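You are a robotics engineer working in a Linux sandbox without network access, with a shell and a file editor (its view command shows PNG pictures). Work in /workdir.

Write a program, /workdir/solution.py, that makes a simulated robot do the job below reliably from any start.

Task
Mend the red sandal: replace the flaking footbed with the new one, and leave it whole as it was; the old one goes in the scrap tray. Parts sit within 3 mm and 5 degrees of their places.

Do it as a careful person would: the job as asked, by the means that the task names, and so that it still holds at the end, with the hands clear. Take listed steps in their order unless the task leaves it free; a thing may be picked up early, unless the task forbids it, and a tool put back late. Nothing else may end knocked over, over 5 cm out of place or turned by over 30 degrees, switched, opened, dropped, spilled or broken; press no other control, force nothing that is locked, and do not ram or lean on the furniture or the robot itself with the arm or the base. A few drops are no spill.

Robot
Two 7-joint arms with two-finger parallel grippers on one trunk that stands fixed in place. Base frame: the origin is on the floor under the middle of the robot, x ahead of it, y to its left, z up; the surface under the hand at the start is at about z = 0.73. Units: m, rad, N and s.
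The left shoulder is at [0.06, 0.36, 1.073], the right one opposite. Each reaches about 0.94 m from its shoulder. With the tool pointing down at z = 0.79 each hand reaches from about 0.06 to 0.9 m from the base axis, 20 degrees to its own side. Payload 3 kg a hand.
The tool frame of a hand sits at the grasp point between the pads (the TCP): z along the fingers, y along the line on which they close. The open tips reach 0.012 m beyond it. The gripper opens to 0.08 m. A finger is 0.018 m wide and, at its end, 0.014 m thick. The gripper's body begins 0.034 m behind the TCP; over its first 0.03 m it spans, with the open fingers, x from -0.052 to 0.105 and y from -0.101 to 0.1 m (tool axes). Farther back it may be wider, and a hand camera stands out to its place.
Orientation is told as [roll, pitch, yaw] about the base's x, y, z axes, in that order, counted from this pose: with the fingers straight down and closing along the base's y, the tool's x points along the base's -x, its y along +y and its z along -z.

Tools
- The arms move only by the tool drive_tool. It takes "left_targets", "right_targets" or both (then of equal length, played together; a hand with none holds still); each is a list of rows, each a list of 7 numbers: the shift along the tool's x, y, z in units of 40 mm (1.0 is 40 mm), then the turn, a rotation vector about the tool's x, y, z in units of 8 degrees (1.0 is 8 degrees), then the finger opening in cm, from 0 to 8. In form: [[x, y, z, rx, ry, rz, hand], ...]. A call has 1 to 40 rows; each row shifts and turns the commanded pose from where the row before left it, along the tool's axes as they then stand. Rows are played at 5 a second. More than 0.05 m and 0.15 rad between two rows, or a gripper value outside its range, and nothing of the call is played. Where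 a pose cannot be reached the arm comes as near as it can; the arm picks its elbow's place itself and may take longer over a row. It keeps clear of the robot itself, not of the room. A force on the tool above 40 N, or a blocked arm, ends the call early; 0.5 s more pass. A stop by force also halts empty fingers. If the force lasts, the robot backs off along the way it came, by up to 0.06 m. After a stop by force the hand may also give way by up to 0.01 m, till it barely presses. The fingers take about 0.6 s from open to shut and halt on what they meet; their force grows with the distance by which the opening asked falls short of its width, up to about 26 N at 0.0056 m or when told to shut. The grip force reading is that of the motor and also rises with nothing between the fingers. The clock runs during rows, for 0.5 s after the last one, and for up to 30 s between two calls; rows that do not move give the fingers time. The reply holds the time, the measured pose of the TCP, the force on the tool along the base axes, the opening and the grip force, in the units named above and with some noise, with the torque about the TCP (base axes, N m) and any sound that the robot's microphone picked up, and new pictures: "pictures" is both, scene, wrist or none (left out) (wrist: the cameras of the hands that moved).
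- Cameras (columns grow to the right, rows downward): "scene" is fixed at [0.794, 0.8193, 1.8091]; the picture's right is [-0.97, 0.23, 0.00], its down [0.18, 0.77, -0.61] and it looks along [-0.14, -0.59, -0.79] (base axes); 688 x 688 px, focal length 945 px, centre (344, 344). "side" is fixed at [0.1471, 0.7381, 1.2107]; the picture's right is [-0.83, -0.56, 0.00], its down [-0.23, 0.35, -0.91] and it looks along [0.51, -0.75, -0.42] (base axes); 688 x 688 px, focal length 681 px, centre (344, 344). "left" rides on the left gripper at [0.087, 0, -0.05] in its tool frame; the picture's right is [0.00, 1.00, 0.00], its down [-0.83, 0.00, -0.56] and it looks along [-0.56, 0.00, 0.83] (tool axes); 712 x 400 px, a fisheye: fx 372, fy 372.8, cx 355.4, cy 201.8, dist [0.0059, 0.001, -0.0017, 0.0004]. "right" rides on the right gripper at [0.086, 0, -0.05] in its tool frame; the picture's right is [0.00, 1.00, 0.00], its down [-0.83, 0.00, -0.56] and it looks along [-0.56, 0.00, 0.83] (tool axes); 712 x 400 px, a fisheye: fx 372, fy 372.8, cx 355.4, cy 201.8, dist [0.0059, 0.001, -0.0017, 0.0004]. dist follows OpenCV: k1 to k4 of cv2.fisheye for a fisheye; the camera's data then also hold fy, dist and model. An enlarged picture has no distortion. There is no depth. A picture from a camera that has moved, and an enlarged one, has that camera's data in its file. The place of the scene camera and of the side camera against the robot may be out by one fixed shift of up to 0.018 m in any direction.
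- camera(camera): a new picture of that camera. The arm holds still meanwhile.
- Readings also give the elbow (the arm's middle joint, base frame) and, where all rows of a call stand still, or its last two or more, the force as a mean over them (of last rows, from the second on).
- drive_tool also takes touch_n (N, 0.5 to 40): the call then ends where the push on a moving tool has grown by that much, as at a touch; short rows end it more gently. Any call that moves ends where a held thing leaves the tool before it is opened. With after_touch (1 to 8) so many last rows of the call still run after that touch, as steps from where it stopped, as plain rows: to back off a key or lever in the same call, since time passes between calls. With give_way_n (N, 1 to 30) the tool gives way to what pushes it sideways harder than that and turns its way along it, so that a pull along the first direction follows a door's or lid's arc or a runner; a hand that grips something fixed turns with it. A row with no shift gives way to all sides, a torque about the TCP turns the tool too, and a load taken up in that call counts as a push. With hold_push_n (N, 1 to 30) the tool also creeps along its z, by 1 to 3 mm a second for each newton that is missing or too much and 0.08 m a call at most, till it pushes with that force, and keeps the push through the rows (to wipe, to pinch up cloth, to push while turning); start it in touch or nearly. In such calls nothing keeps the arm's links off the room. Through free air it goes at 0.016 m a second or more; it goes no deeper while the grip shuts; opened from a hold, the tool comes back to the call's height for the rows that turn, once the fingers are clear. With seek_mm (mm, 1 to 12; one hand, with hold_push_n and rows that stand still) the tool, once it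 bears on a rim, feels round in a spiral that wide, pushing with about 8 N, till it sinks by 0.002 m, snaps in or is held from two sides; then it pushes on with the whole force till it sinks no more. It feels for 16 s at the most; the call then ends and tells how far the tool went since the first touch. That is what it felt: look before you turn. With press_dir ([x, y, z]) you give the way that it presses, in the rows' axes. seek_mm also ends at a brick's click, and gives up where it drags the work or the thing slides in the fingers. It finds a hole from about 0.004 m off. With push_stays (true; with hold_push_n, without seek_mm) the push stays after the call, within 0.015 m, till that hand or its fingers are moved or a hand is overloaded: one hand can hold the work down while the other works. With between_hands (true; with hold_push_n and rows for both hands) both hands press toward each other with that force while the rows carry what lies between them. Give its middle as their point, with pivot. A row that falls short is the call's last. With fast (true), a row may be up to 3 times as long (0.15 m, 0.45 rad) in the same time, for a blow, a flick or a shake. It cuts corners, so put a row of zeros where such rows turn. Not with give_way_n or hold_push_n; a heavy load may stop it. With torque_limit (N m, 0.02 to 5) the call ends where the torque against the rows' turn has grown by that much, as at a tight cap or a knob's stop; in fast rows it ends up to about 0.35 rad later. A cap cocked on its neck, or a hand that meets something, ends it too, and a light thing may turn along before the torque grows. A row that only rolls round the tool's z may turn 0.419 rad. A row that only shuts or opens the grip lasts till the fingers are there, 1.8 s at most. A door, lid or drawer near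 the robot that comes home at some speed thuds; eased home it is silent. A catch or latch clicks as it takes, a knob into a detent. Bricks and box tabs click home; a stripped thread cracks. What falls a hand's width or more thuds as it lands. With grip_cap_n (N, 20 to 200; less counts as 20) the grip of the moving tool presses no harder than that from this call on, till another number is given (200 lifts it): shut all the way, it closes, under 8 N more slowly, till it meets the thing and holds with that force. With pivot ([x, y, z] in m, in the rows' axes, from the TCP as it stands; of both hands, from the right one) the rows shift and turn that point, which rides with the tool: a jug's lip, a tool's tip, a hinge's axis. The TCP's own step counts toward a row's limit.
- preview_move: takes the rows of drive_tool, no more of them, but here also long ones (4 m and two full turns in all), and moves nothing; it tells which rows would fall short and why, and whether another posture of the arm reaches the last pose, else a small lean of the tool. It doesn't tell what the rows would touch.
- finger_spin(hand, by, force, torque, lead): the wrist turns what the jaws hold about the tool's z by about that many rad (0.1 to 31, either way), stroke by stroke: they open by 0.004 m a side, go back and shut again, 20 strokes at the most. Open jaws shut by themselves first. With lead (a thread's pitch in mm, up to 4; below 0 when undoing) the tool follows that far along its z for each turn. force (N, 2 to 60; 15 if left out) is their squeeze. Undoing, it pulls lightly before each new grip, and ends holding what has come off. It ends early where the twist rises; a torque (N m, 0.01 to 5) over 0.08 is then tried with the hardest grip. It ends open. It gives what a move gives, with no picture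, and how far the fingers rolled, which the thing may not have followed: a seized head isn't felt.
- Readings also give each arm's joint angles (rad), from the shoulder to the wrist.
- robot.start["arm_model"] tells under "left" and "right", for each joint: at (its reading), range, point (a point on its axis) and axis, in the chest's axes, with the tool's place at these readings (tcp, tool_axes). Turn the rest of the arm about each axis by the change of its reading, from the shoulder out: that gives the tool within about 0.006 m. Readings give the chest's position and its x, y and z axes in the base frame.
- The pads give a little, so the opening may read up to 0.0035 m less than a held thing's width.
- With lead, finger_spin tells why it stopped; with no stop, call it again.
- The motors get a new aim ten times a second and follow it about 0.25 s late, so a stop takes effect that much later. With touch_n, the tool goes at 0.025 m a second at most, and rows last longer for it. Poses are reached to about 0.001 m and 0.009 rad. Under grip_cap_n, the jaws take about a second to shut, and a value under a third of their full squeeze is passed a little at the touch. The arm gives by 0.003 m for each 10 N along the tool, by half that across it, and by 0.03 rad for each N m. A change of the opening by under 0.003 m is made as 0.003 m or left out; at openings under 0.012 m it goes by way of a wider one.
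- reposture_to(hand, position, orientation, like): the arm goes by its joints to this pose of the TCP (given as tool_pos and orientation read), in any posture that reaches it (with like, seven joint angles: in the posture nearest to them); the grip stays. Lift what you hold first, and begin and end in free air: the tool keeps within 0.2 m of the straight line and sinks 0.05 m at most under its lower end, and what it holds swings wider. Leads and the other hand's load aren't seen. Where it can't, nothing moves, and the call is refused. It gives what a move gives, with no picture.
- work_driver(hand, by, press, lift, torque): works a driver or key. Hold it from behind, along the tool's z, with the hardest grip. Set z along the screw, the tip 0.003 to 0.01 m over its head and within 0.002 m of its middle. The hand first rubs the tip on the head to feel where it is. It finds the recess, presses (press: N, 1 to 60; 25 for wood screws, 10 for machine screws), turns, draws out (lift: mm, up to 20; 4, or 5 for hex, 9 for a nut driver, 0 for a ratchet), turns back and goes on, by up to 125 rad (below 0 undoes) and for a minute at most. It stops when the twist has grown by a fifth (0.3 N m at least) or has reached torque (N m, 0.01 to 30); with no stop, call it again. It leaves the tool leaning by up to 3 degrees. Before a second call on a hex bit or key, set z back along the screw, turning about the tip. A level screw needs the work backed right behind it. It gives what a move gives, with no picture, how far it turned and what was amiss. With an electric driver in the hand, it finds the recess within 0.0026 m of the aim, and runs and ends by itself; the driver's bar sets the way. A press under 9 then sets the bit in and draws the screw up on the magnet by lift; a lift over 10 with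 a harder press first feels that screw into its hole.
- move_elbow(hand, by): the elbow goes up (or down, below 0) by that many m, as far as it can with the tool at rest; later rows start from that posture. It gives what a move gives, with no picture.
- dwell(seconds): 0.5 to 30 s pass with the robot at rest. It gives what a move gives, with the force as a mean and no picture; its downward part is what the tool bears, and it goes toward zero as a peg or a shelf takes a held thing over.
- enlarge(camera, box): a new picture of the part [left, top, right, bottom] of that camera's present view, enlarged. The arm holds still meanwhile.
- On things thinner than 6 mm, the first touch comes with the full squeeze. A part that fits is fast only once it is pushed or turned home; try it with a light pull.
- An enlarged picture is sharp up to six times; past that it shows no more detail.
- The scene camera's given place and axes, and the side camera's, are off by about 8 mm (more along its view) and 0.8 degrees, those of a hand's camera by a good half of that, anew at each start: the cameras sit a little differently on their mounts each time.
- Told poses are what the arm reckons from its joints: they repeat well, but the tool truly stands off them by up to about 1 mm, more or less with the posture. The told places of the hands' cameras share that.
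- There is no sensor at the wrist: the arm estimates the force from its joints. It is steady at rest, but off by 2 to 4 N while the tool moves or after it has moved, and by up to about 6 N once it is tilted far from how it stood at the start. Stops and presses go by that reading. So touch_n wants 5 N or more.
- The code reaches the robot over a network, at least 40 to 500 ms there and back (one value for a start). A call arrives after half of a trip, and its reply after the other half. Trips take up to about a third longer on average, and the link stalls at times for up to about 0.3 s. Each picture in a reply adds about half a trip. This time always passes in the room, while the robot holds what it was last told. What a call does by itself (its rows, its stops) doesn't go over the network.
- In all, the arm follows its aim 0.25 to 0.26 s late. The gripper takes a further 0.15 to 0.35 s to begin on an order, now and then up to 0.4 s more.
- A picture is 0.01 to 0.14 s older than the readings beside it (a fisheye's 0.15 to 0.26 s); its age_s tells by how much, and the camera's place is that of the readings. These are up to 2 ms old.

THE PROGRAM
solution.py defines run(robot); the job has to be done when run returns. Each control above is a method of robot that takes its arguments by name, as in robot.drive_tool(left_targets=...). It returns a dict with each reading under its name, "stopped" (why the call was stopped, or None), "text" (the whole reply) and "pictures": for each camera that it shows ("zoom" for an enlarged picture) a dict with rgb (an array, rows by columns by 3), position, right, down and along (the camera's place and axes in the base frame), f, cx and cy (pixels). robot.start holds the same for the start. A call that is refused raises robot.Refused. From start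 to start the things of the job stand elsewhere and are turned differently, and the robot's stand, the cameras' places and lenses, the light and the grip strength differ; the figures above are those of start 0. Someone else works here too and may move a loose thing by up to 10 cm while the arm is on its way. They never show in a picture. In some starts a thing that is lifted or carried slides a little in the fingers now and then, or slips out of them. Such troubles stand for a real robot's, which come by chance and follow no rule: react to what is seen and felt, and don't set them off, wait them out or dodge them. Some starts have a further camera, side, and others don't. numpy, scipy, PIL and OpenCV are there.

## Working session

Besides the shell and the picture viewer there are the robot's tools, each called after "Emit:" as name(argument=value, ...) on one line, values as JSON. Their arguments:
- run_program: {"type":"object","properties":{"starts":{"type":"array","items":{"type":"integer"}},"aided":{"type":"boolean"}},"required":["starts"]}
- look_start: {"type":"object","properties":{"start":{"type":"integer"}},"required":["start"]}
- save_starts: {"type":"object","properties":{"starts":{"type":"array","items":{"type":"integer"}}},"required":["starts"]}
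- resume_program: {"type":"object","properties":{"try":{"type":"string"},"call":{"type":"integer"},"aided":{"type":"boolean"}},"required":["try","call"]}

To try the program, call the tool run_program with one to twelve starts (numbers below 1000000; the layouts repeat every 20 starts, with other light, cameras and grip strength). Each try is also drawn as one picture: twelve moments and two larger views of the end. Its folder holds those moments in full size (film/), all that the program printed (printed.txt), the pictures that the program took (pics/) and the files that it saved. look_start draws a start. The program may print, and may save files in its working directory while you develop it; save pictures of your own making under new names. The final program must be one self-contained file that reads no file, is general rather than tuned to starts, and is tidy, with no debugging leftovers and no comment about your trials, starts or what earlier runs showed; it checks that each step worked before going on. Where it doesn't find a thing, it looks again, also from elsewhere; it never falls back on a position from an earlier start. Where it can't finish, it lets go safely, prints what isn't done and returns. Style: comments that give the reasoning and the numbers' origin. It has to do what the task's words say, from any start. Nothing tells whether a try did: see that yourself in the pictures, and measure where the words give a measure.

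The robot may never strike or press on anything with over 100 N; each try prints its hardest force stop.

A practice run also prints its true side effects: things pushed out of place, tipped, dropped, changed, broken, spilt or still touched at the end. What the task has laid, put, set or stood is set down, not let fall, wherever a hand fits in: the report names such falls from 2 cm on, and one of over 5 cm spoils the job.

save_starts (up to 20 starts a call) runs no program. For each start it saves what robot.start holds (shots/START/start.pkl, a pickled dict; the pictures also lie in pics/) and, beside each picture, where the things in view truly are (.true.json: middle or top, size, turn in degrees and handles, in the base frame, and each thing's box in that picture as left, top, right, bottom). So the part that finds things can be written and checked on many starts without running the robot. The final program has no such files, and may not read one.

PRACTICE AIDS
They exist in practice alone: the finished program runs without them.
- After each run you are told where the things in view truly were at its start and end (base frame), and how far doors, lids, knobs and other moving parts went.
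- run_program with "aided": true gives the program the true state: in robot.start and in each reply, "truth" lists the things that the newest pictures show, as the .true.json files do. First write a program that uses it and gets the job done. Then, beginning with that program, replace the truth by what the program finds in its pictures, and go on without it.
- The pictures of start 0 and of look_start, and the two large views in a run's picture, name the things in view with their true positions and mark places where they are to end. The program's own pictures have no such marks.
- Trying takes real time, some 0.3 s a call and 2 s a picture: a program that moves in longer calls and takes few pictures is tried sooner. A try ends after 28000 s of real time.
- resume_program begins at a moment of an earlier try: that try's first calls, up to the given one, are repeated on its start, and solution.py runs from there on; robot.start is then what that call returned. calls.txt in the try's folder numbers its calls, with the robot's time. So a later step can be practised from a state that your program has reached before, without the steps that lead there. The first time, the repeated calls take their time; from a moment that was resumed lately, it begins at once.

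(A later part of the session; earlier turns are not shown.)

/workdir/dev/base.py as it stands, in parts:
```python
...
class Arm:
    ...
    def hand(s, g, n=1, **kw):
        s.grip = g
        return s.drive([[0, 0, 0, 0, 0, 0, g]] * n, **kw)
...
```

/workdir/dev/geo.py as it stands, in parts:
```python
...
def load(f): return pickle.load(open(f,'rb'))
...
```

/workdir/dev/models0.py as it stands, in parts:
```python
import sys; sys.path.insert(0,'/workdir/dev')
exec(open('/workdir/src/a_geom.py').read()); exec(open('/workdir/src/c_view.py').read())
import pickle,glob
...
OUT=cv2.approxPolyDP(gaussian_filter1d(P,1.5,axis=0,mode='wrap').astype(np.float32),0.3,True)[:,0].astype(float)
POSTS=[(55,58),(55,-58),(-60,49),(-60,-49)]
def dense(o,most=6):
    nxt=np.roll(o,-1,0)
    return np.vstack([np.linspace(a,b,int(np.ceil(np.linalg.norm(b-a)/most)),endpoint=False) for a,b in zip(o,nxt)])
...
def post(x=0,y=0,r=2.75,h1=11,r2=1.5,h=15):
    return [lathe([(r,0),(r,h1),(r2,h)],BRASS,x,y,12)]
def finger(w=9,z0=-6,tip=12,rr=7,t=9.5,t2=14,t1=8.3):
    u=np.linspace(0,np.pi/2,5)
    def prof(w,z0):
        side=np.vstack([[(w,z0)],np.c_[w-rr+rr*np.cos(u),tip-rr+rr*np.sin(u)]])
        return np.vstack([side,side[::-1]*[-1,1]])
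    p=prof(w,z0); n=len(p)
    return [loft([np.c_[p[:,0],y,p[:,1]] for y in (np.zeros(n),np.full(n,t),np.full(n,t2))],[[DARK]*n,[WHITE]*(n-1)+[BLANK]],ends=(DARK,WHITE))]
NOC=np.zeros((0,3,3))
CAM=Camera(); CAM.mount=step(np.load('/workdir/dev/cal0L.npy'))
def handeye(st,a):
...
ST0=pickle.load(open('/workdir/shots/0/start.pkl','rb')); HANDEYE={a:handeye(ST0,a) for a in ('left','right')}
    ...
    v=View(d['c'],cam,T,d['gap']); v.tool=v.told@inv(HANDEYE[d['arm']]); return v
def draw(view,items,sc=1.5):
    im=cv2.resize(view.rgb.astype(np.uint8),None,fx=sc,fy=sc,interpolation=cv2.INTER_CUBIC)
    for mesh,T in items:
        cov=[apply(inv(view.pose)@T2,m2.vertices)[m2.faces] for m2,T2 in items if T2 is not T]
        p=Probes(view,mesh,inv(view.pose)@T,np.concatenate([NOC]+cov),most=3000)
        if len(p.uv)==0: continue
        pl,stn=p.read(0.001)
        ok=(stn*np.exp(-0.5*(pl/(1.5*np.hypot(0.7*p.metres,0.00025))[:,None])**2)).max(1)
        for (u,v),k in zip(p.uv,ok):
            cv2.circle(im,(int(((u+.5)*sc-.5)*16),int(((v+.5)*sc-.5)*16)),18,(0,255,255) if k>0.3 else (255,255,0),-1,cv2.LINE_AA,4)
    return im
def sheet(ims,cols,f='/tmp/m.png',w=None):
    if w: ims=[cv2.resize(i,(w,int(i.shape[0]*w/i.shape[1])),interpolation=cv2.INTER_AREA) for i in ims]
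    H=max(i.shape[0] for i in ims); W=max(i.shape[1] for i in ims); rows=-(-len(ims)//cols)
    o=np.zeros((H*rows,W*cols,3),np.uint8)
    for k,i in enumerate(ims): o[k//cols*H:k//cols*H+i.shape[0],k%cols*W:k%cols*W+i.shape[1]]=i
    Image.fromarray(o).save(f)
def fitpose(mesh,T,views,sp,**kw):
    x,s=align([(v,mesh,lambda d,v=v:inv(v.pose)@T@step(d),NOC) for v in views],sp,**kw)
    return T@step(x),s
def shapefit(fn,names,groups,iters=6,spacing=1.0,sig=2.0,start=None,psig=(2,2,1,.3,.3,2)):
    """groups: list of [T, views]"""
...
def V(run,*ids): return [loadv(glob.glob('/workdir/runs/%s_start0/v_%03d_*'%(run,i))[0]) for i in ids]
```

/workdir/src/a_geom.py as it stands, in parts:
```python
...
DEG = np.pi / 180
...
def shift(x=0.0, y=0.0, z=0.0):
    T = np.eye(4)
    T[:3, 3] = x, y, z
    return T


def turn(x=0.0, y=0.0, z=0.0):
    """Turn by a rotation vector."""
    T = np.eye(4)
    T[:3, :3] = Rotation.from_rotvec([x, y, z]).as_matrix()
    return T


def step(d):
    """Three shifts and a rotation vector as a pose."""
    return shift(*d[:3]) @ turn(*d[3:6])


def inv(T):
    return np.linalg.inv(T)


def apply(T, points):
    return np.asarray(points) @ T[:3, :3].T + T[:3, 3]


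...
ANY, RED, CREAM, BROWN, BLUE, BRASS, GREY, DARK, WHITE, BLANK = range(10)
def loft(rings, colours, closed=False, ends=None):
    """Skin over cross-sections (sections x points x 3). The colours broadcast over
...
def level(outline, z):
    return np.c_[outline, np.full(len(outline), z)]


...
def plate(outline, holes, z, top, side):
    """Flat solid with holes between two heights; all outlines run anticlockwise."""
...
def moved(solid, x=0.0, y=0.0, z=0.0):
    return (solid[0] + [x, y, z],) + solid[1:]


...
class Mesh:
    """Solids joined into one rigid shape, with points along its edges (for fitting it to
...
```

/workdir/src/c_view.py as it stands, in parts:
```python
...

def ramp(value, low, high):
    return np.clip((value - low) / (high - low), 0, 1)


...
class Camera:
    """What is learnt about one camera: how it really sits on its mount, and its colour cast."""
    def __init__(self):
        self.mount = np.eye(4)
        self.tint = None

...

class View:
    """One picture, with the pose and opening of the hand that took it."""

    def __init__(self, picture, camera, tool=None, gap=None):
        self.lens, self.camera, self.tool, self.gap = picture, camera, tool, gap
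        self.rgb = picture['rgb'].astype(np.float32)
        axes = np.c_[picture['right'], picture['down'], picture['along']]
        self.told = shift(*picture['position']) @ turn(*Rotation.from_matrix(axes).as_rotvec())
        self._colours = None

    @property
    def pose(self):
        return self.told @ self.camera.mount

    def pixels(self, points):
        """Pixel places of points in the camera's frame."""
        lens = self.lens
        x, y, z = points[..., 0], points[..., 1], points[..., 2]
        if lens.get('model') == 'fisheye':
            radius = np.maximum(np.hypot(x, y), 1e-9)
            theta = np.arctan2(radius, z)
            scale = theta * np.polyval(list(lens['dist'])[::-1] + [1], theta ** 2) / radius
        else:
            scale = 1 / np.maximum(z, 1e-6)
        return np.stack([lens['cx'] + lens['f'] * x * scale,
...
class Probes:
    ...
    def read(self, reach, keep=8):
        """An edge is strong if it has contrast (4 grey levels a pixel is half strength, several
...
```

View /tmp/m.png

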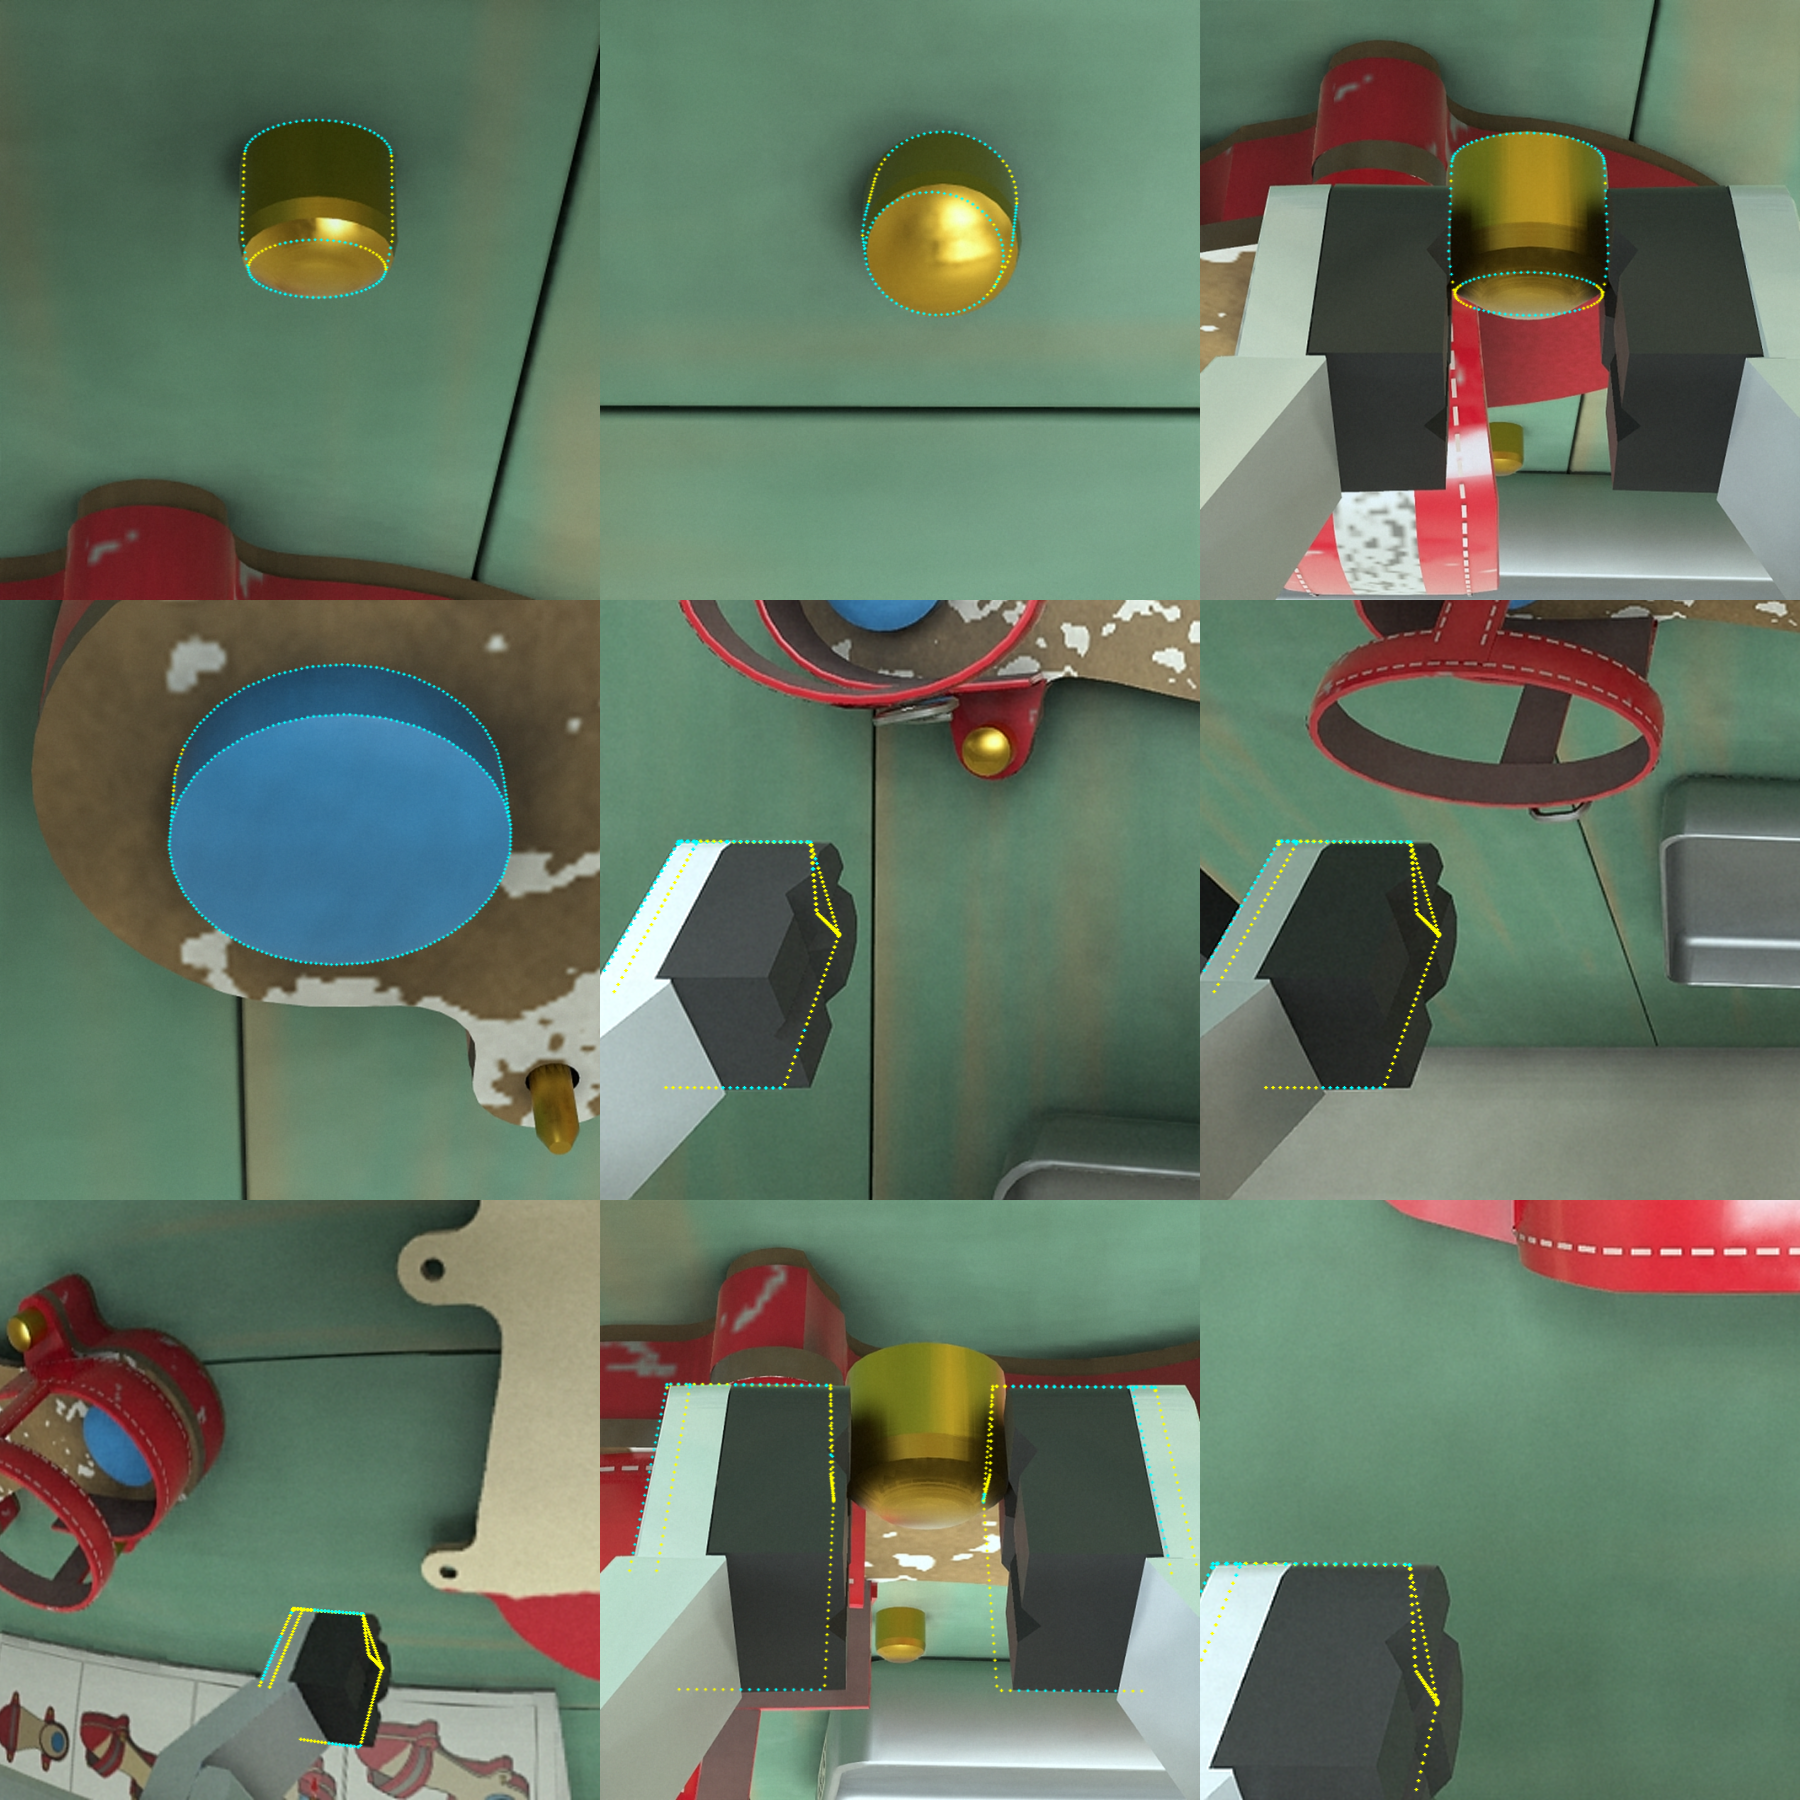

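```bash
cd /workdir; cat > /tmp/b.py <<'EOF'
exec(open('dev/models0.py').read())
for f in sorted(glob.glob('runs/008_start0/v_*'))+sorted(glob.glob('runs/009_start0/v_*')):
    d=pickle.load(open(f,'rb')); T=np.eye(4); T[:3,:3]=d['R']; T[:3,3]=d['p']
    H=inv(T)@View(d['c'],None).told; print(f[-22:],d['arm'],np.round(H[:3,3]*1000,2),np.round(Rotation.from_matrix(H[:3,:3]).as_euler('xyz',degrees=True),2),d['c'].get('age_s'))
print({k:v for k,v in d['c'].items() if k!='rgb'})
print(ST0['text'][:1500] if 'text' in ST0 else ST0.keys())
EOF
python3 /tmp/b.py
```

```text
_start0/v_000_post.pkl left [ 88.05   0.44 -49.74] [-34.29  -0.    89.95] 0.179
_start0/v_001_grip.pkl left [ 85.86   1.27 -49.55] [-34.2   -0.1   89.96] 0.197
_start0/v_002_held.pkl left [ 86.01   0.87 -49.67] [-34.27  -0.1   89.96] 0.166
start0/v_003_ankle.pkl left [ 85.99   1.4  -50.02] [-3.423e+01 -2.000e-02  9.000e+01] 0.18
start0/v_004_ankle.pkl left [ 88.28   1.08 -50.12] [-3.430e+01 -8.000e-02  8.999e+01] 0.184
start0/v_005_ankle.pkl left [ 88.03  -1.1  -49.71] [-3.430e+01  6.000e-02  8.996e+01] 0.197
start0/v_006_ankle.pkl left [ 87.07   1.47 -49.61] [-3.421e+01 -8.000e-02  8.991e+01] 0.177
start0/v_007_ankle.pkl left [ 85.86  -0.1  -49.12] [-3.417e+01 -2.000e-02  9.002e+01] 0.191
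start0/v_008_ankle.pkl left [ 86.06   1.13 -49.25] [-34.14  -0.09  89.94] 0.17
_start0/v_009_grip.pkl left [ 87.99   1.   -49.63] [-3.428e+01 -6.000e-02  8.996e+01] 0.196
_start0/v_010_held.pkl left [ 88.49   0.96 -49.61] [-3.422e+01 -1.000e-02  8.996e+01] 0.176
8_start0/v_011_toe.pkl left [ 85.66   1.35 -49.52] [-34.22  -0.14  90.01] 0.177
8_start0/v_012_toe.pkl left [ 87.24   1.2  -49.47] [-34.18  -0.14  89.85] 0.175
8_start0/v_013_toe.pkl left [ 88.6    0.19 -48.9 ] [-3.434e+01 -6.000e-02  8.991e+01] 0.192
8_start0/v_014_toe.pkl left [ 87.74   1.83 -49.11] [-34.22  -0.14  89.91] 0.19
8_start0/v_015_pad.pkl left [ 88.87   1.38 -49.77] [-34.31  -0.11  89.92] 0.18
_start0/v_016_grip.pkl left [ 86.01   1.21 -49.74] [-3.424e+01 -2.000e-02  8.999e+01] 0.172
_start0/v_017_held.pkl left [ 86.01   0.81 -49.41] [-3.412e+01 -4.000e-02  8.997e+01] 0.188
8_start0/v_018_pad.pkl left [ 87.86   0.5  -49.15] [-3.435e+01 -4.000e-02  9.000e+01] 0.182
8_start0/v_019_pad.pkl left [ 88.24   0.47 -50.46] [-3.41e+01 -1.00e-02  8.99e+01] 0.175
8_start0/v_020_old.pkl left [ 87.86   0.87 -48.79] [-3.435e+01 -1.000e-02  9.000e+01] 0.197
8_start0/v_021_old.pkl left [ 88.27   0.79 -49.73] [-3.434e+01 -6.000e-02  8.994e+01] 0.183
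_start0/v_022_grip.pkl right [ 86.3    0.55 -51.7 ] [-3.415e+01 -4.000e-02  8.995e+01] 0.173
_start0/v_023_held.pkl right [ 86.41   1.05 -51.23] [-3.424e+01 -7.000e-02  8.998e+01] 0.162
_start0/v_024_sole.pkl left [ 87.63   1.23 -48.86] [-3.432e+01 -8.000e-02  9.001e+01] 0.188
_start0/v_025_sole.pkl left [ 88.1    0.88 -50.26] [-3.427e+01 -1.000e-02  8.992e+01] 0.17
_start0/v_026_sole.pkl left [ 86.32   1.29 -49.41] [-3.418e+01 -8.000e-02  8.996e+01] 0.19
_start0/v_027_sole.pkl left [ 87.21   1.7  -50.  ] [-34.23  -0.12  89.99] 0.171
_start0/v_028_post.pkl left [ 87.91   0.73 -50.24] [-3.428e+01  2.000e-02  8.990e+01] 0.184
8_start0/v_029_cap.pkl left [ 88.26   0.58 -50.41] [-3.424e+01 -1.000e-02  8.994e+01] 0.185
8_start0/v_030_cap.pkl left [ 85.72   1.23 -49.11] [-34.26  -0.09  89.92] 0.175
art0/v_000_capheld.pkl left [ 88.25   0.28 -49.87] [-3.438e+01  6.000e-02  8.990e+01] 0.18
art0/v_001_capover.pkl left [ 88.33   0.78 -49.48] [-3.432e+01 -5.000e-02  8.991e+01] 0.187
0/v_002_cappressed.pkl left [ 88.32   1.08 -49.78] [-3.433e+01 -3.000e-02  8.996e+01] 0.171
art0/v_003_capheld.pkl left [ 88.47   0.78 -49.72] [-3.427e+01 -2.000e-02  8.993e+01] 0.191
art0/v_004_capover.pkl left [ 88.15   0.78 -50.15] [-34.26  -0.12  89.95] 0.167
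0/v_005_cappressed.pkl left [ 88.13   0.69 -49.73] [-34.3   -0.09  89.92] 0.191
{'position': array([0.4391, 0.2216, 0.7968]), 'right': array([ 1.    , -0.0013,  0.002 ]), 'down': array([-0.0023, -0.655 ,  0.7556]), 'along': array([ 5.000e-04, -7.556e-01, -6.550e-01]), 'f': 1439.6, 'cx': 353.3, 'cy': -148.1, 'age_s': 0.191}
clock: 0.0
left_tool_pos: [0.5235, 0.3281, 1.0453]
left_orientation: [0.0, 0.0, 0.0]
left_ft_force: [0.0, 0.0, 0.0]
left_moment: [0.0, 0.0, 0.0]
left_finger_gap: 0.0799
left_gripper_force: 0.1
left_joint angles: [-0.005, -0.218, 0.072, 2.384, 0.017, 0.976, 0.056]
left_elbow: [0.0721, 0.3541, 1.3992]
right_tool_pos: [0.5436, -0.1784, 0.9821]
right_orientation: [0.0, 0.0, 0.0]
right_ft_force: [0.0, 0.0, 0.0]
right_moment: [0.0, 0.0, 0.0]
right_finger_gap: 0.0799
right_gripper_force: 0.1
right_joint angles: [0.272, 0.023, 0.087, 2.288, -0.002, 0.831, 0.361]
right_elbow: [0.1441, -0.329, 1.387]
chest position: [0.0, -0.0001, 1.0729]
chest axes: [[1.0, 0.0, 0.0], [0.0, 1.0, 0.0], [0.0, 0.0, 1.0]]
```

```bash
cd /workdir; cat > /tmp/b.py <<'EOF'
exec(open('dev/models0.py').read())
A=[];B=[];N=[]
for f in sorted(glob.glob('runs/00[689]_start0/v_*')):
    d=pickle.load(open(f,'rb'))
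    if d['arm']!='left': continue
    told=View(d['c'],None).told
    R=told[:3,:3]@np.array([[0,1,0],[-0.8274,0,-0.5617],[-0.5617,0,0.8274]])
    A.append(np.c_[R,np.eye(3)]); B.append(told[:3,3]-d['p']); N.append((f[-20:],d['p']))
x=np.linalg.lstsq(np.vstack(A),np.concatenate(B),rcond=None)[0]; print(x*1000)
for a,b,n in zip(A,B,N): print(n[0],n[1],np.round((b-a@x)*1000,2))
import json
print(open('start0/pics/000_left.json').read())
print(ST0.keys()); print(ST0['arm_model']['left'])
EOF
python3 /tmp/b.py
```

```text
[ 8.68619730e+01 -3.25540555e-03 -5.03231934e+01  7.75015701e-01
  1.21688552e+00 -7.39475012e-01]
_start0/v_000_nf.pkl [0.6657 0.3404 0.9179] [-0.14 -0.05 -0.37]
_start0/v_001_nf.pkl [0.5888 0.3745 0.9169] [-0.07  0.24  0.74]
_start0/v_002_nf.pkl [0.622  0.416  0.9067] [-0.03  0.34 -0.57]
_start0/v_003_nf.pkl [0.6223 0.2986 0.9185] [-0.3  -1.75 -0.37]
_start0/v_004_nf.pkl [0.6233 0.3411 0.9237] [-0.13  0.91  0.22]
_start0/v_005_nf.pkl [0.593  0.3397 0.9219] [ 0.27  0.1  -0.44]
_start0/v_006_nf.pkl [0.6213 0.3129 0.8448] [ 0.19  0.11 -0.42]
_start0/v_007_nf.pkl [0.5961 0.3406 0.8635] [-0.15  0.26  0.01]
_start0/v_008_nf.pkl [0.5885 0.3061 0.9172] [-0.08  0.04 -0.15]
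_start0/v_009_nf.pkl [0.6184 0.3235 0.9227] [ 0.02 -0.54 -0.19]
art0/v_010_whole.pkl [0.501  0.0284 0.9409] [-0.16  0.29  0.3 ]
art0/v_011_whole.pkl [0.4253 0.0274 0.8904] [-0.26 -0.05 -0.08]
art0/v_012_whole.pkl [0.5555 0.0278 0.8904] [-0.24  0.21  0.3 ]
art0/v_013_whole.pkl [0.4996 0.1815 0.9096] [-0.19 -0.36 -0.  ]
art0/v_014_whole.pkl [0.4168 0.0707 0.9263] [ 0.24  0.02 -0.11]
tart0/v_000_post.pkl [0.5534 0.1475 0.8402] [-0.25 -0.23  0.16]
tart0/v_001_grip.pkl [0.4167 0.0712 0.8193] [0.27 0.03 0.02]
tart0/v_002_held.pkl [0.4163 0.0713 0.8507] [ 0.18 -0.38  0.24]
art0/v_003_ankle.pkl [0.4482 0.3413 0.8998] [-0.14  0.17  0.03]
art0/v_004_ankle.pkl [0.4045 0.4302 0.8756] [ 0.26 -0.01  0.26]
art0/v_005_ankle.pkl [0.4714 0.3569 0.8893] [-0.09 -0.03  0.12]
art0/v_006_ankle.pkl [0.3738 0.3724 0.8996] [ 0.21 -0.03  0.07]
art0/v_007_ankle.pkl [0.3804 0.2771 0.8905] [-0.21 -0.13 -0.26]
art0/v_008_ankle.pkl [0.3598 0.3401 0.9001] [ 0.01 -0.06 -0.38]
tart0/v_009_grip.pkl [0.5535 0.0723 0.7948] [ 0.22 -0.17  0.2 ]
tart0/v_010_held.pkl [0.5535 0.0716 0.8267] [0.22 0.37 0.09]
start0/v_011_toe.pkl [0.6435 0.5403 0.856 ] [-0.15 -0.   -0.58]
start0/v_012_toe.pkl [0.5269 0.5401 0.8382] [-0.73  0.09 -0.18]
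start0/v_013_toe.pkl [0.5999 0.587  0.8545] [-0.49  0.12 -0.71]
start0/v_014_toe.pkl [0.5805 0.5592 0.8608] [ 0.    0.65 -0.41]
start0/v_015_pad.pkl [0.4067 0.0903 0.842 ] [0.64 0.56 0.05]
tart0/v_016_grip.pkl [0.4067 0.0709 0.7698] [ 0.15 -0.01  0.24]
tart0/v_017_held.pkl [0.4071 0.0722 0.8019] [ 0.05 -0.4  -0.26]
start0/v_018_pad.pkl [0.5    0.4167 0.8071] [-0.31 -0.03  0.46]
start0/v_019_pad.pkl [0.5008 0.5054 0.807 ] [-0.15  0.02  0.02]
start0/v_020_old.pkl [0.4969 0.028  0.9111] [0.09 0.17 0.16]
start0/v_021_old.pkl [0.4978 0.1658 0.8872] [ 0.07 -0.1   0.07]
tart0/v_024_sole.pkl [0.4938 0.0418 0.9092] [0.24 0.08 0.01]
tart0/v_025_sole.pkl [0.4997 0.1774 0.8727] [ 0.22 -0.12  0.41]
tart0/v_026_sole.pkl [0.4168 0.0711 0.889 ] [-0.06  0.07 -0.05]
tart0/v_027_sole.pkl [0.46   0.1113 0.9009] [0.18 0.12 0.5 ]
tart0/v_028_post.pkl [0.554  0.1684 0.8296] [ 0.12 -0.32  0.4 ]
start0/v_029_cap.pkl [0.575  0.2472 0.8087] [-0.12  0.07  0.32]
start0/v_030_cap.pkl [0.5765 0.2089 0.8185] [ 0.37  0.07 -0.42]
t0/v_000_capheld.pkl [0.5739 0.2121 0.8067] [-0.28 -0.09  0.29]
t0/v_001_capover.pkl [0.5527 0.1321 0.7882] [ 0.1  -0.09 -0.21]
v_002_cappressed.pkl [0.5529 0.1321 0.7724] [ 0.35 -0.02  0.11]
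t0/v_003_capheld.pkl [0.4594 0.2036 0.8069] [ 0.1   0.13 -0.09]
t0/v_004_capover.pkl [0.4384 0.1243 0.787 ] [-0.01 -0.06  0.39]
v_005_cappressed.pkl [0.4383 0.1237 0.7712] [-0.04 -0.21  0.06]
{"position": [0.4373, 0.3295, 1.0948], "right": [-0.0015, 1.0, -0.0008], "down": [0.8275, 0.0017, 0.5615], "along": [0.5615, 0.0003, -0.8275], "f": 372.0, "cx": 355.4, "cy": 201.8, "fy": 372.8, "dist": [0.0059, 0.001, -0.0017, 0.0004], "model": "fisheye", "age_s": 0.168}
dict_keys(['stopped', 'text', 'clock', 'left_tool_pos', 'left_orientation', 'left_ft_force', 'left_moment', 'left_finger_gap', 'left_gripper_force', 'left_joint angles', 'left_elbow', 'right_tool_pos', 'right_orientation', 'right_ft_force', 'right_moment', 'right_finger_gap', 'right_gripper_force', 'right_joint angles', 'right_elbow', 'chest position', 'chest axes', 'pictures', 'arm_model'])
{'at': [-0.00541, -0.21834, 0.07173, 2.38395, 0.01833, 0.97564, 0.05515], 'range': [[-2.86234, 2.86234], [-1.72788, 1.72788], [-2.86234, 2.86234], [0.10472, 3.03687], [-2.86234, 2.86234], [-0.57596, 3.12414], [-3.64774, 2.07694]], 'point': [[0.06, 0.36, 0.0], [0.06, 0.36, 0.0], [-0.0084, 0.3596, 0.3085], [0.0719, 0.3541, 0.3263], [0.4355, 0.3329, 0.1793], [0.4355, 0.3329, 0.1793], [0.5234, 0.3281, 0.0723]], 'axis': [[0.0, 0.0, -1.0], [-0.0054, 1.0, 0.0], [0.2166, 0.0012, -0.9763], [0.0646, 0.9978, 0.0155], [-0.8268, 0.0448, 0.5607], [0.0544, 0.9985, 0.0004], [0.0001, -0.0004, 1.0]], 'slides': [False, False, False, False, False, False, False], 'tcp': [0.5234, 0.3282, -0.0277], 'tool_axes': [[-1.0, -0.0007, 0.0001], [-0.0007, 1.0, 0.0004], [-0.0001, 0.0004, -1.0]]}
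```

```bash
cd /workdir; python3 - <<'EOF'
s=open('src/c_view.py').read()
s=s.replace('''class View:
    """One picture, with the pose and opening of the hand that took it."""

    def __init__(self, picture, camera, tool=None, gap=None):
        self.lens, self.camera, self.tool, self.gap = picture, camera, tool, gap
        self.rgb = picture['rgb'].astype(np.float32)
        axes = np.c_[picture['right'], picture['down'], picture['along']]
        self.told = shift(*picture['position']) @ turn(*Rotation.from_matrix(axes).as_rotvec())
        self._colours = None

    @property
    def pose(self):
        return self.told @ self.camera.mount
''','''class View:
    """One picture of a hand's camera, with the place and the opening of that hand.

    The camera is placed from the tool's reading, since moves are made in that frame and the
    picture's own place stands off it by a millimetre or two; its axes are told more finely."""

    def __init__(self, picture, camera, tool_place, gap):
        self.lens, self.camera, self.gap = picture, camera, gap
        self.rgb = picture['rgb'].astype(np.float32)
        axes = np.c_[picture['right'], picture['down'], picture['along']] @ MOUNT[:3, :3].T
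        self.tool = shift(*tool_place) @ turn(*Rotation.from_matrix(axes).as_rotvec())
        self._colours = None

    @property
    def pose(self):
        return self.tool @ self.camera.mount
''')
s=s.replace("self.mount = np.eye(4)","self.mount = MOUNT")
s=s.replace("def ramp(","# A hand's camera in the tool frame as described (x right, y down, z along the view).\nMOUNT = shift(0.0865, 0, -0.05) @ turn(z=90 * DEG) @ turn(x=-34.24 * DEG)\n\n\ndef ramp(")
open('src/c_view.py','w').write(s)
s=open('dev/models0.py').read()
a=s.index("CAM=Camera()"); b=s.index("def draw(")
s=s[:a]+'''CAM=Camera(); CAM.mount=np.load('/workdir/dev/mount0L.npy') if glob.glob('/workdir/dev/mount0L.npy') else shift(0.00036,0,-0.00032)@MOUNT@step(np.load('/workdir/dev/cal0L.npy'))
def loadv(f,cam=CAM):
    d=pickle.load(open(f,'rb')); v=View(d['c'],cam,d['p'],d['gap'])
    if d['arm']=='left': v.tool[:3,3]=np.array(d['c']['position'])-[0.00078,0.00122,-0.00074]-v.tool[:3,:3]@[0.08686,0,-0.05032]
    return v
'''+s[b:]
open('dev/models0.py','w').write(s)
EOF
cat > /tmp/a.py <<'EOF'
exec(open('dev/models0.py').read())
print(np.round(MOUNT,3))
ims=[]
def side(v,s): return v.tool@shift(0,s*v.gap/2,0)@turn(0,0,0 if s>0 else np.pi)
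vs=V('006',10,13,7)+V('009',3)+V('008',11,10)
g=[[side(v,s),[v]] for v in vs for s in (1,-1)]
import io,contextlib
o=io.StringIO()
with contextlib.redirect_stdout(o): par=shapefit(finger,'w z0 tip rr t t2'.split(),g,iters=8,spacing=0.5,psig=(.001,)*6,start=dict(w=8.8,z0=-6,tip=12,rr=6))
print(o.getvalue().split('\n')[0])
m=Mesh(finger(**par),0.7)
for v in vs[:5]:
    im=draw(v,[(m,side(v,s)) for s in (1,-1)],1.7); ims+=[im[-500:,im.shape[1]//2-600:im.shape[1]//2],im[-500:,im.shape[1]//2:im.shape[1]//2+600]] if v.gap>0.05 else [draw(v,[(m,side(v,s)) for s in (1,-1)],1)]
    T,sup=fitpose(m,side(v,1),[v],(.002,.002,.002,1e-4,1e-4,1e-4)); T2,sup2=fitpose(m,side(v,-1),[v],(.002,.002,.002,1e-4,1e-4,1e-4))
    print(v.gap,np.round((inv(v.tool)@T)[:3,3]*1000,2),np.round((inv(v.tool)@T2)[:3,3]*1000,2),round(sup,2))
sheet(ims,3,w=600)
EOF
python3 /tmp/a.py
```

```text
[[ 0.    -0.827 -0.563  0.086]
 [ 1.     0.     0.     0.   ]
 [ 0.    -0.563  0.827 -0.05 ]
 [ 0.     0.     0.     1.   ]]
support 0.63 w=8.75, z0=-6.18, tip=11.39, rr=4.76, t=9.30, t2=14.12
0.0799 [-0.   39.83  0.  ] [ 0.000e+00 -3.992e+01 -2.000e-02] 0.74
0.0799 [ 9.000e-02  3.975e+01 -3.000e-02] [-5.000e-02 -3.996e+01 -2.000e-02] 0.64
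0.0799 [-0.12 39.93  0.18] [ -0.43 -40.36   0.44] 0.73
0.013 [-0.03  6.56 -0.06] [ 0.   -6.57 -0.11] 0.71
0.0545 [ 0.28 27.12 -0.29] [  0.26 -27.13  -0.35] 0.88
```

View /tmp/m.png

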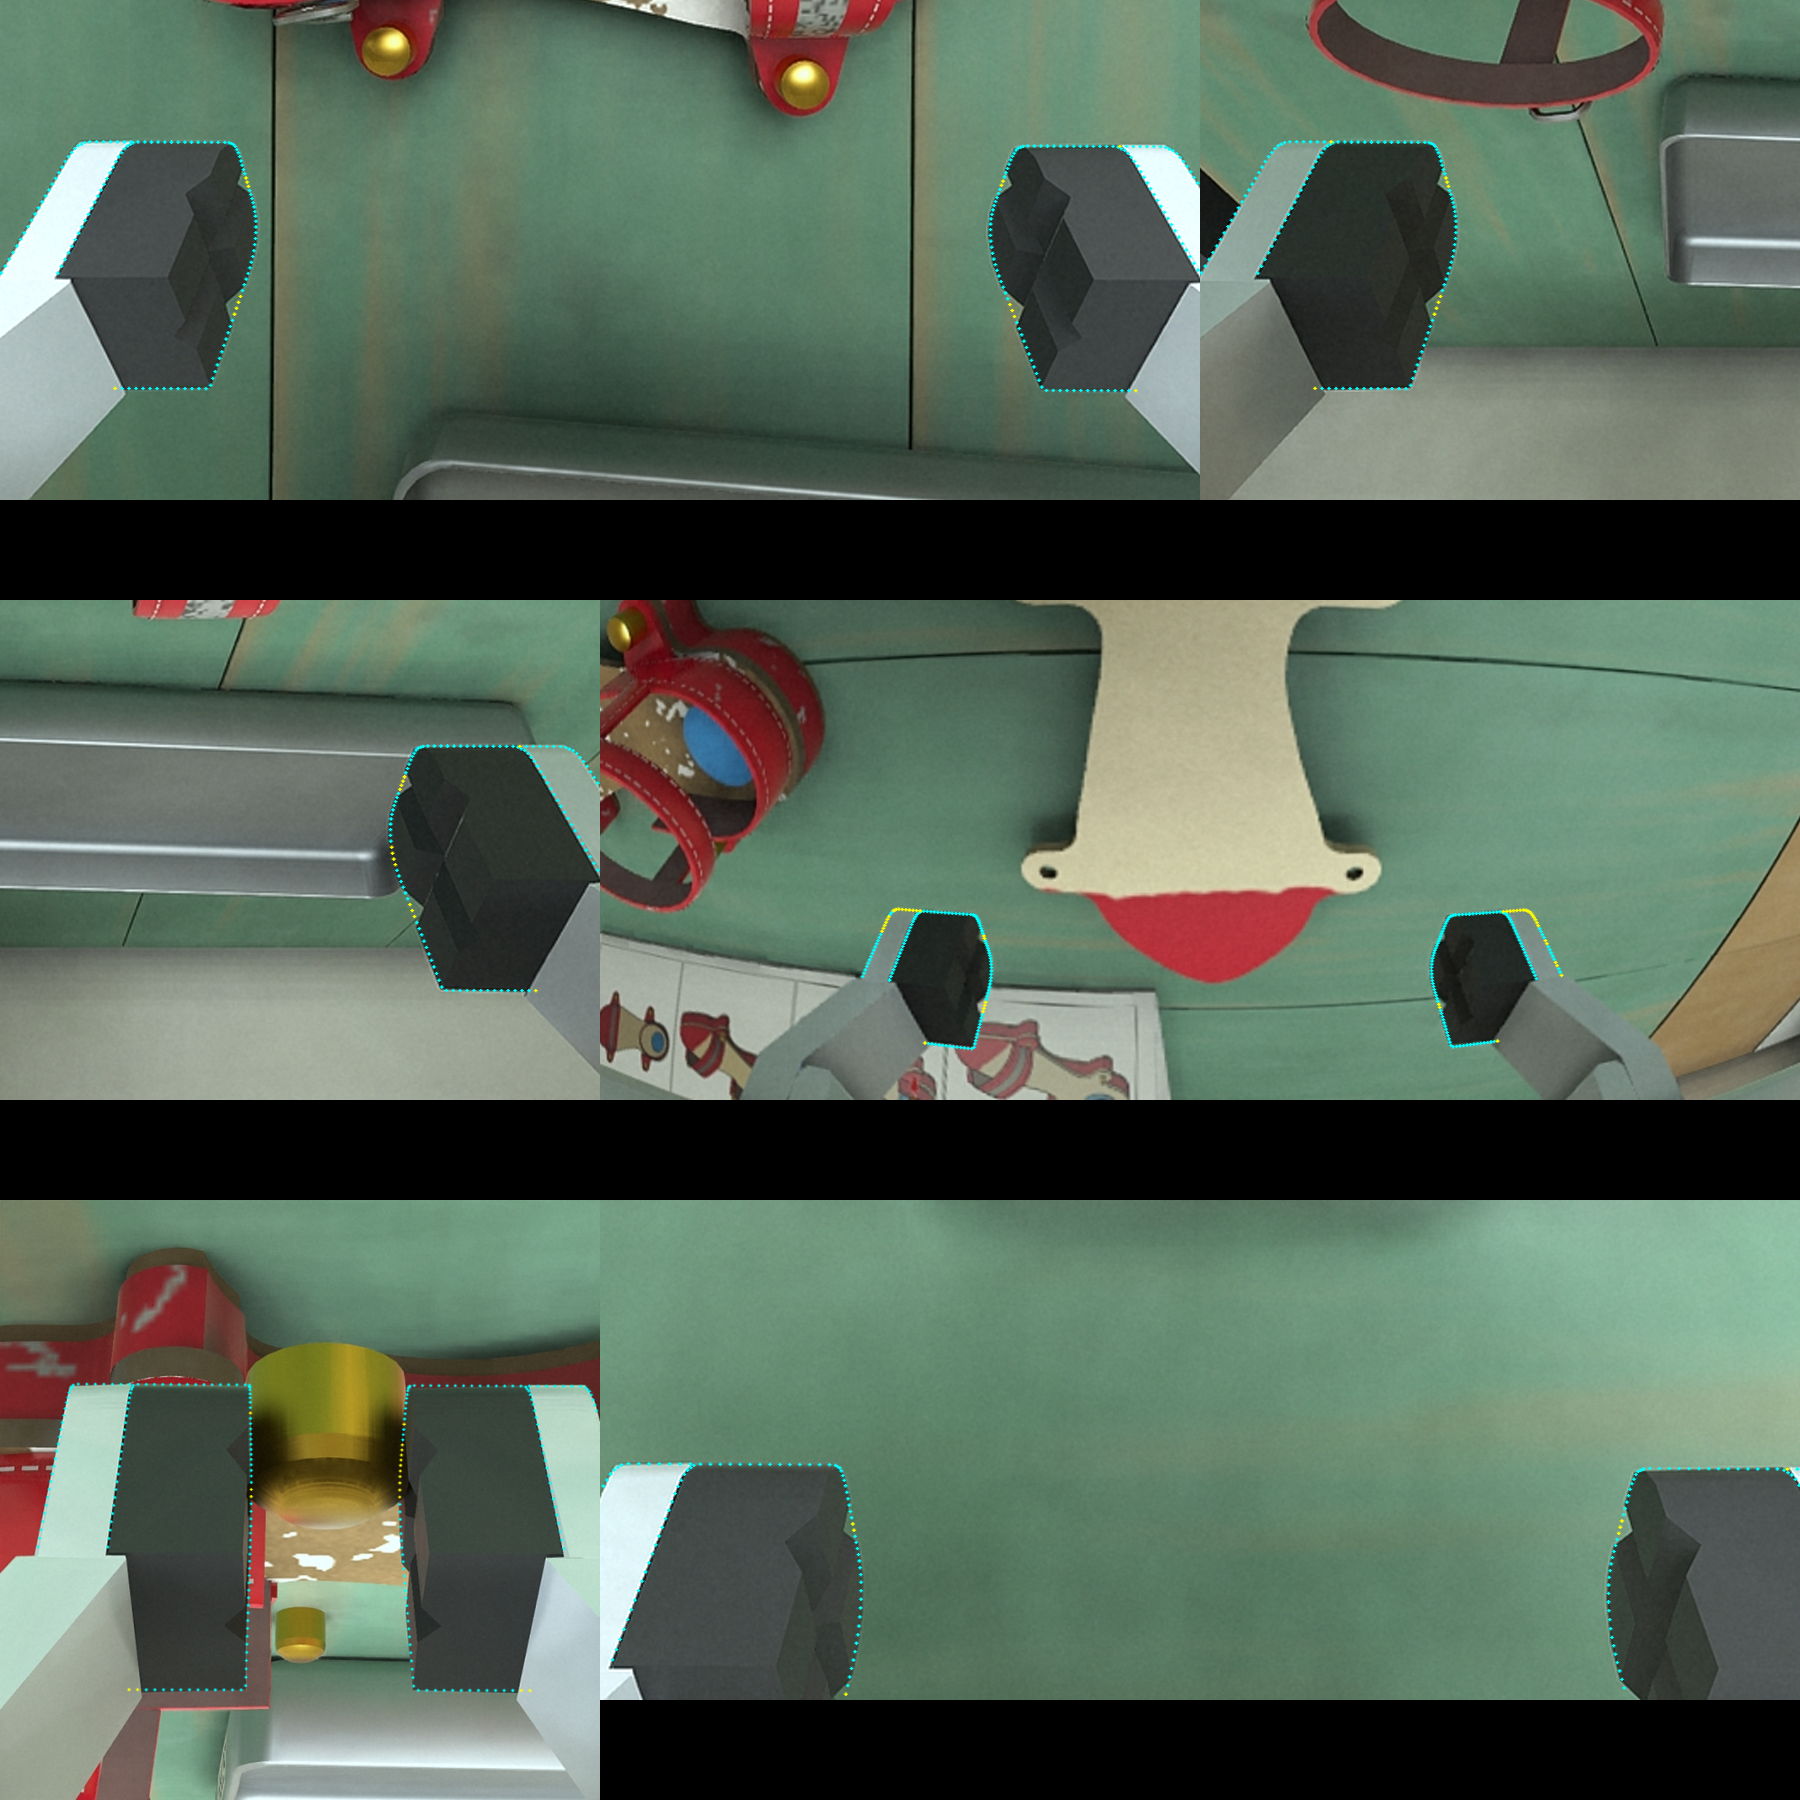

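```bash
cd /workdir; cat >> dev/models0.py <<'EOF'
def sole(x1=0,y1=21,r1=40,x2=-4,y2=21,r2=40,h=19,pr=2.8):
    o=dense(OUT,4).copy(); m=(o[:,0]>-45)&(o[:,0]<40)
    for sg,x,y,r in ((1,x1,y1,r1),(-1,x2,y2,r2)):
        k=m&(o[:,1]*sg>0); o[k,1]=sg*np.minimum(abs(o[k,1]),y+(o[k,0]-x)**2/(2*r))
    return [plate(o,[],(0,h),BROWN,RED)]+[moved(post(x,y,pr,12,1.5,15)[0],z=h) for x,y in POSTS]
def rrect(a,b,r):
    u=np.linspace(0,np.pi/2,5)
    q=np.c_[a-r+r*np.cos(u),b-r+r*np.sin(u)]
    return np.vstack([q,q[::-1]*[-1,1],-q,q[::-1]*[1,-1]])
def tray(a=150,b=92.5,r=14,h=30,sl=3,w=3,fl=4):
    return [loft([level(rrect(a-d,b-d,r-d),z) for d,z in [(sl,0),(0,h),(w,h),(w+sl,fl)]],GREY)]
EOF
cat > /tmp/a.py <<'EOF'
exec(open('dev/models0.py').read())
ims=[]
def show(fn,par,g,sc=1):
    m=Mesh(fn(**par),1.5,fn in (cap,pad))
    for T,vs in g: ims.extend(draw(v,[(m,T)],sc) for v in vs)
def init(fn,T,vs,sp=(.003,.003,.001,.01,.01,.03)):
    T,s=fitpose(Mesh(fn(),1.0,fn in (cap,pad)),T,vs,sp); print(round(s,2)); return [T,vs]
g=[init(sole,shift(0.4987,0.074,0.73),V('008',24,25,26,27))]
par=shapefit(sole,'x1 y1 r1 x2 y2 r2 h pr'.split(),g,iters=8,sig=5); show(sole,par,g)
g=[init(footbed,shift(0.6215,0.3395,0.746),V('006',*range(10)))]
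par=shapefit(footbed,'hole heel t hx'.split(),g,iters=5); show(footbed,par,[[g[0][0],g[0][1][2:4]]])
g=[init(cap,shift(0.5738,0.2102,0.7302),V('008',29,30),(.001,.001,.0003,.001,.001,.001))]
for i in (0,3):
    v=V('009',i); g.append(init(cap,shift(*apply(v[0].tool,[0,0,0.012]))@shift(0,0,-0.005),v,(.002,.001,.002,.003,.003,.001)))
par=shapefit(cap,'r h1 r2 h2 h3 h'.split(),g,iters=8,spacing=0.5,sig=0.3,psig=(2,2,.3,.1,.1,.1)); show(cap,par,g[:2])
sheet(ims,3,w=600)
EOF
python3 /tmp/a.py
```

```text
0.58
support 0.73 x1=-9.69, y1=20.84, r1=37.81, x2=-10.29, y2=20.75, r2=37.59, h=15.27, pr=2.80
   [498.98  73.86 734.15] [0.05 0.03 0.11]
0.75
support 0.74 hole=3.50, heel=8.90, t=4.61, hx=-89.95
   [621.93 340.42 746.36] [-0.01  0.17  0.13]
0.69
0.56
0.54
support 0.63 r=6.80, h1=7.97, r2=6.61, h2=10.07, h3=11.88, h=12.00
   [573.87 210.28 730.86] [0.   0.05 0.  ]
   [573.71 208.77 789.9 ] [-0.04  0.01 -0.  ]
   [459.57 199.27 790.06] [ 0.    0.01 -0.  ]
```

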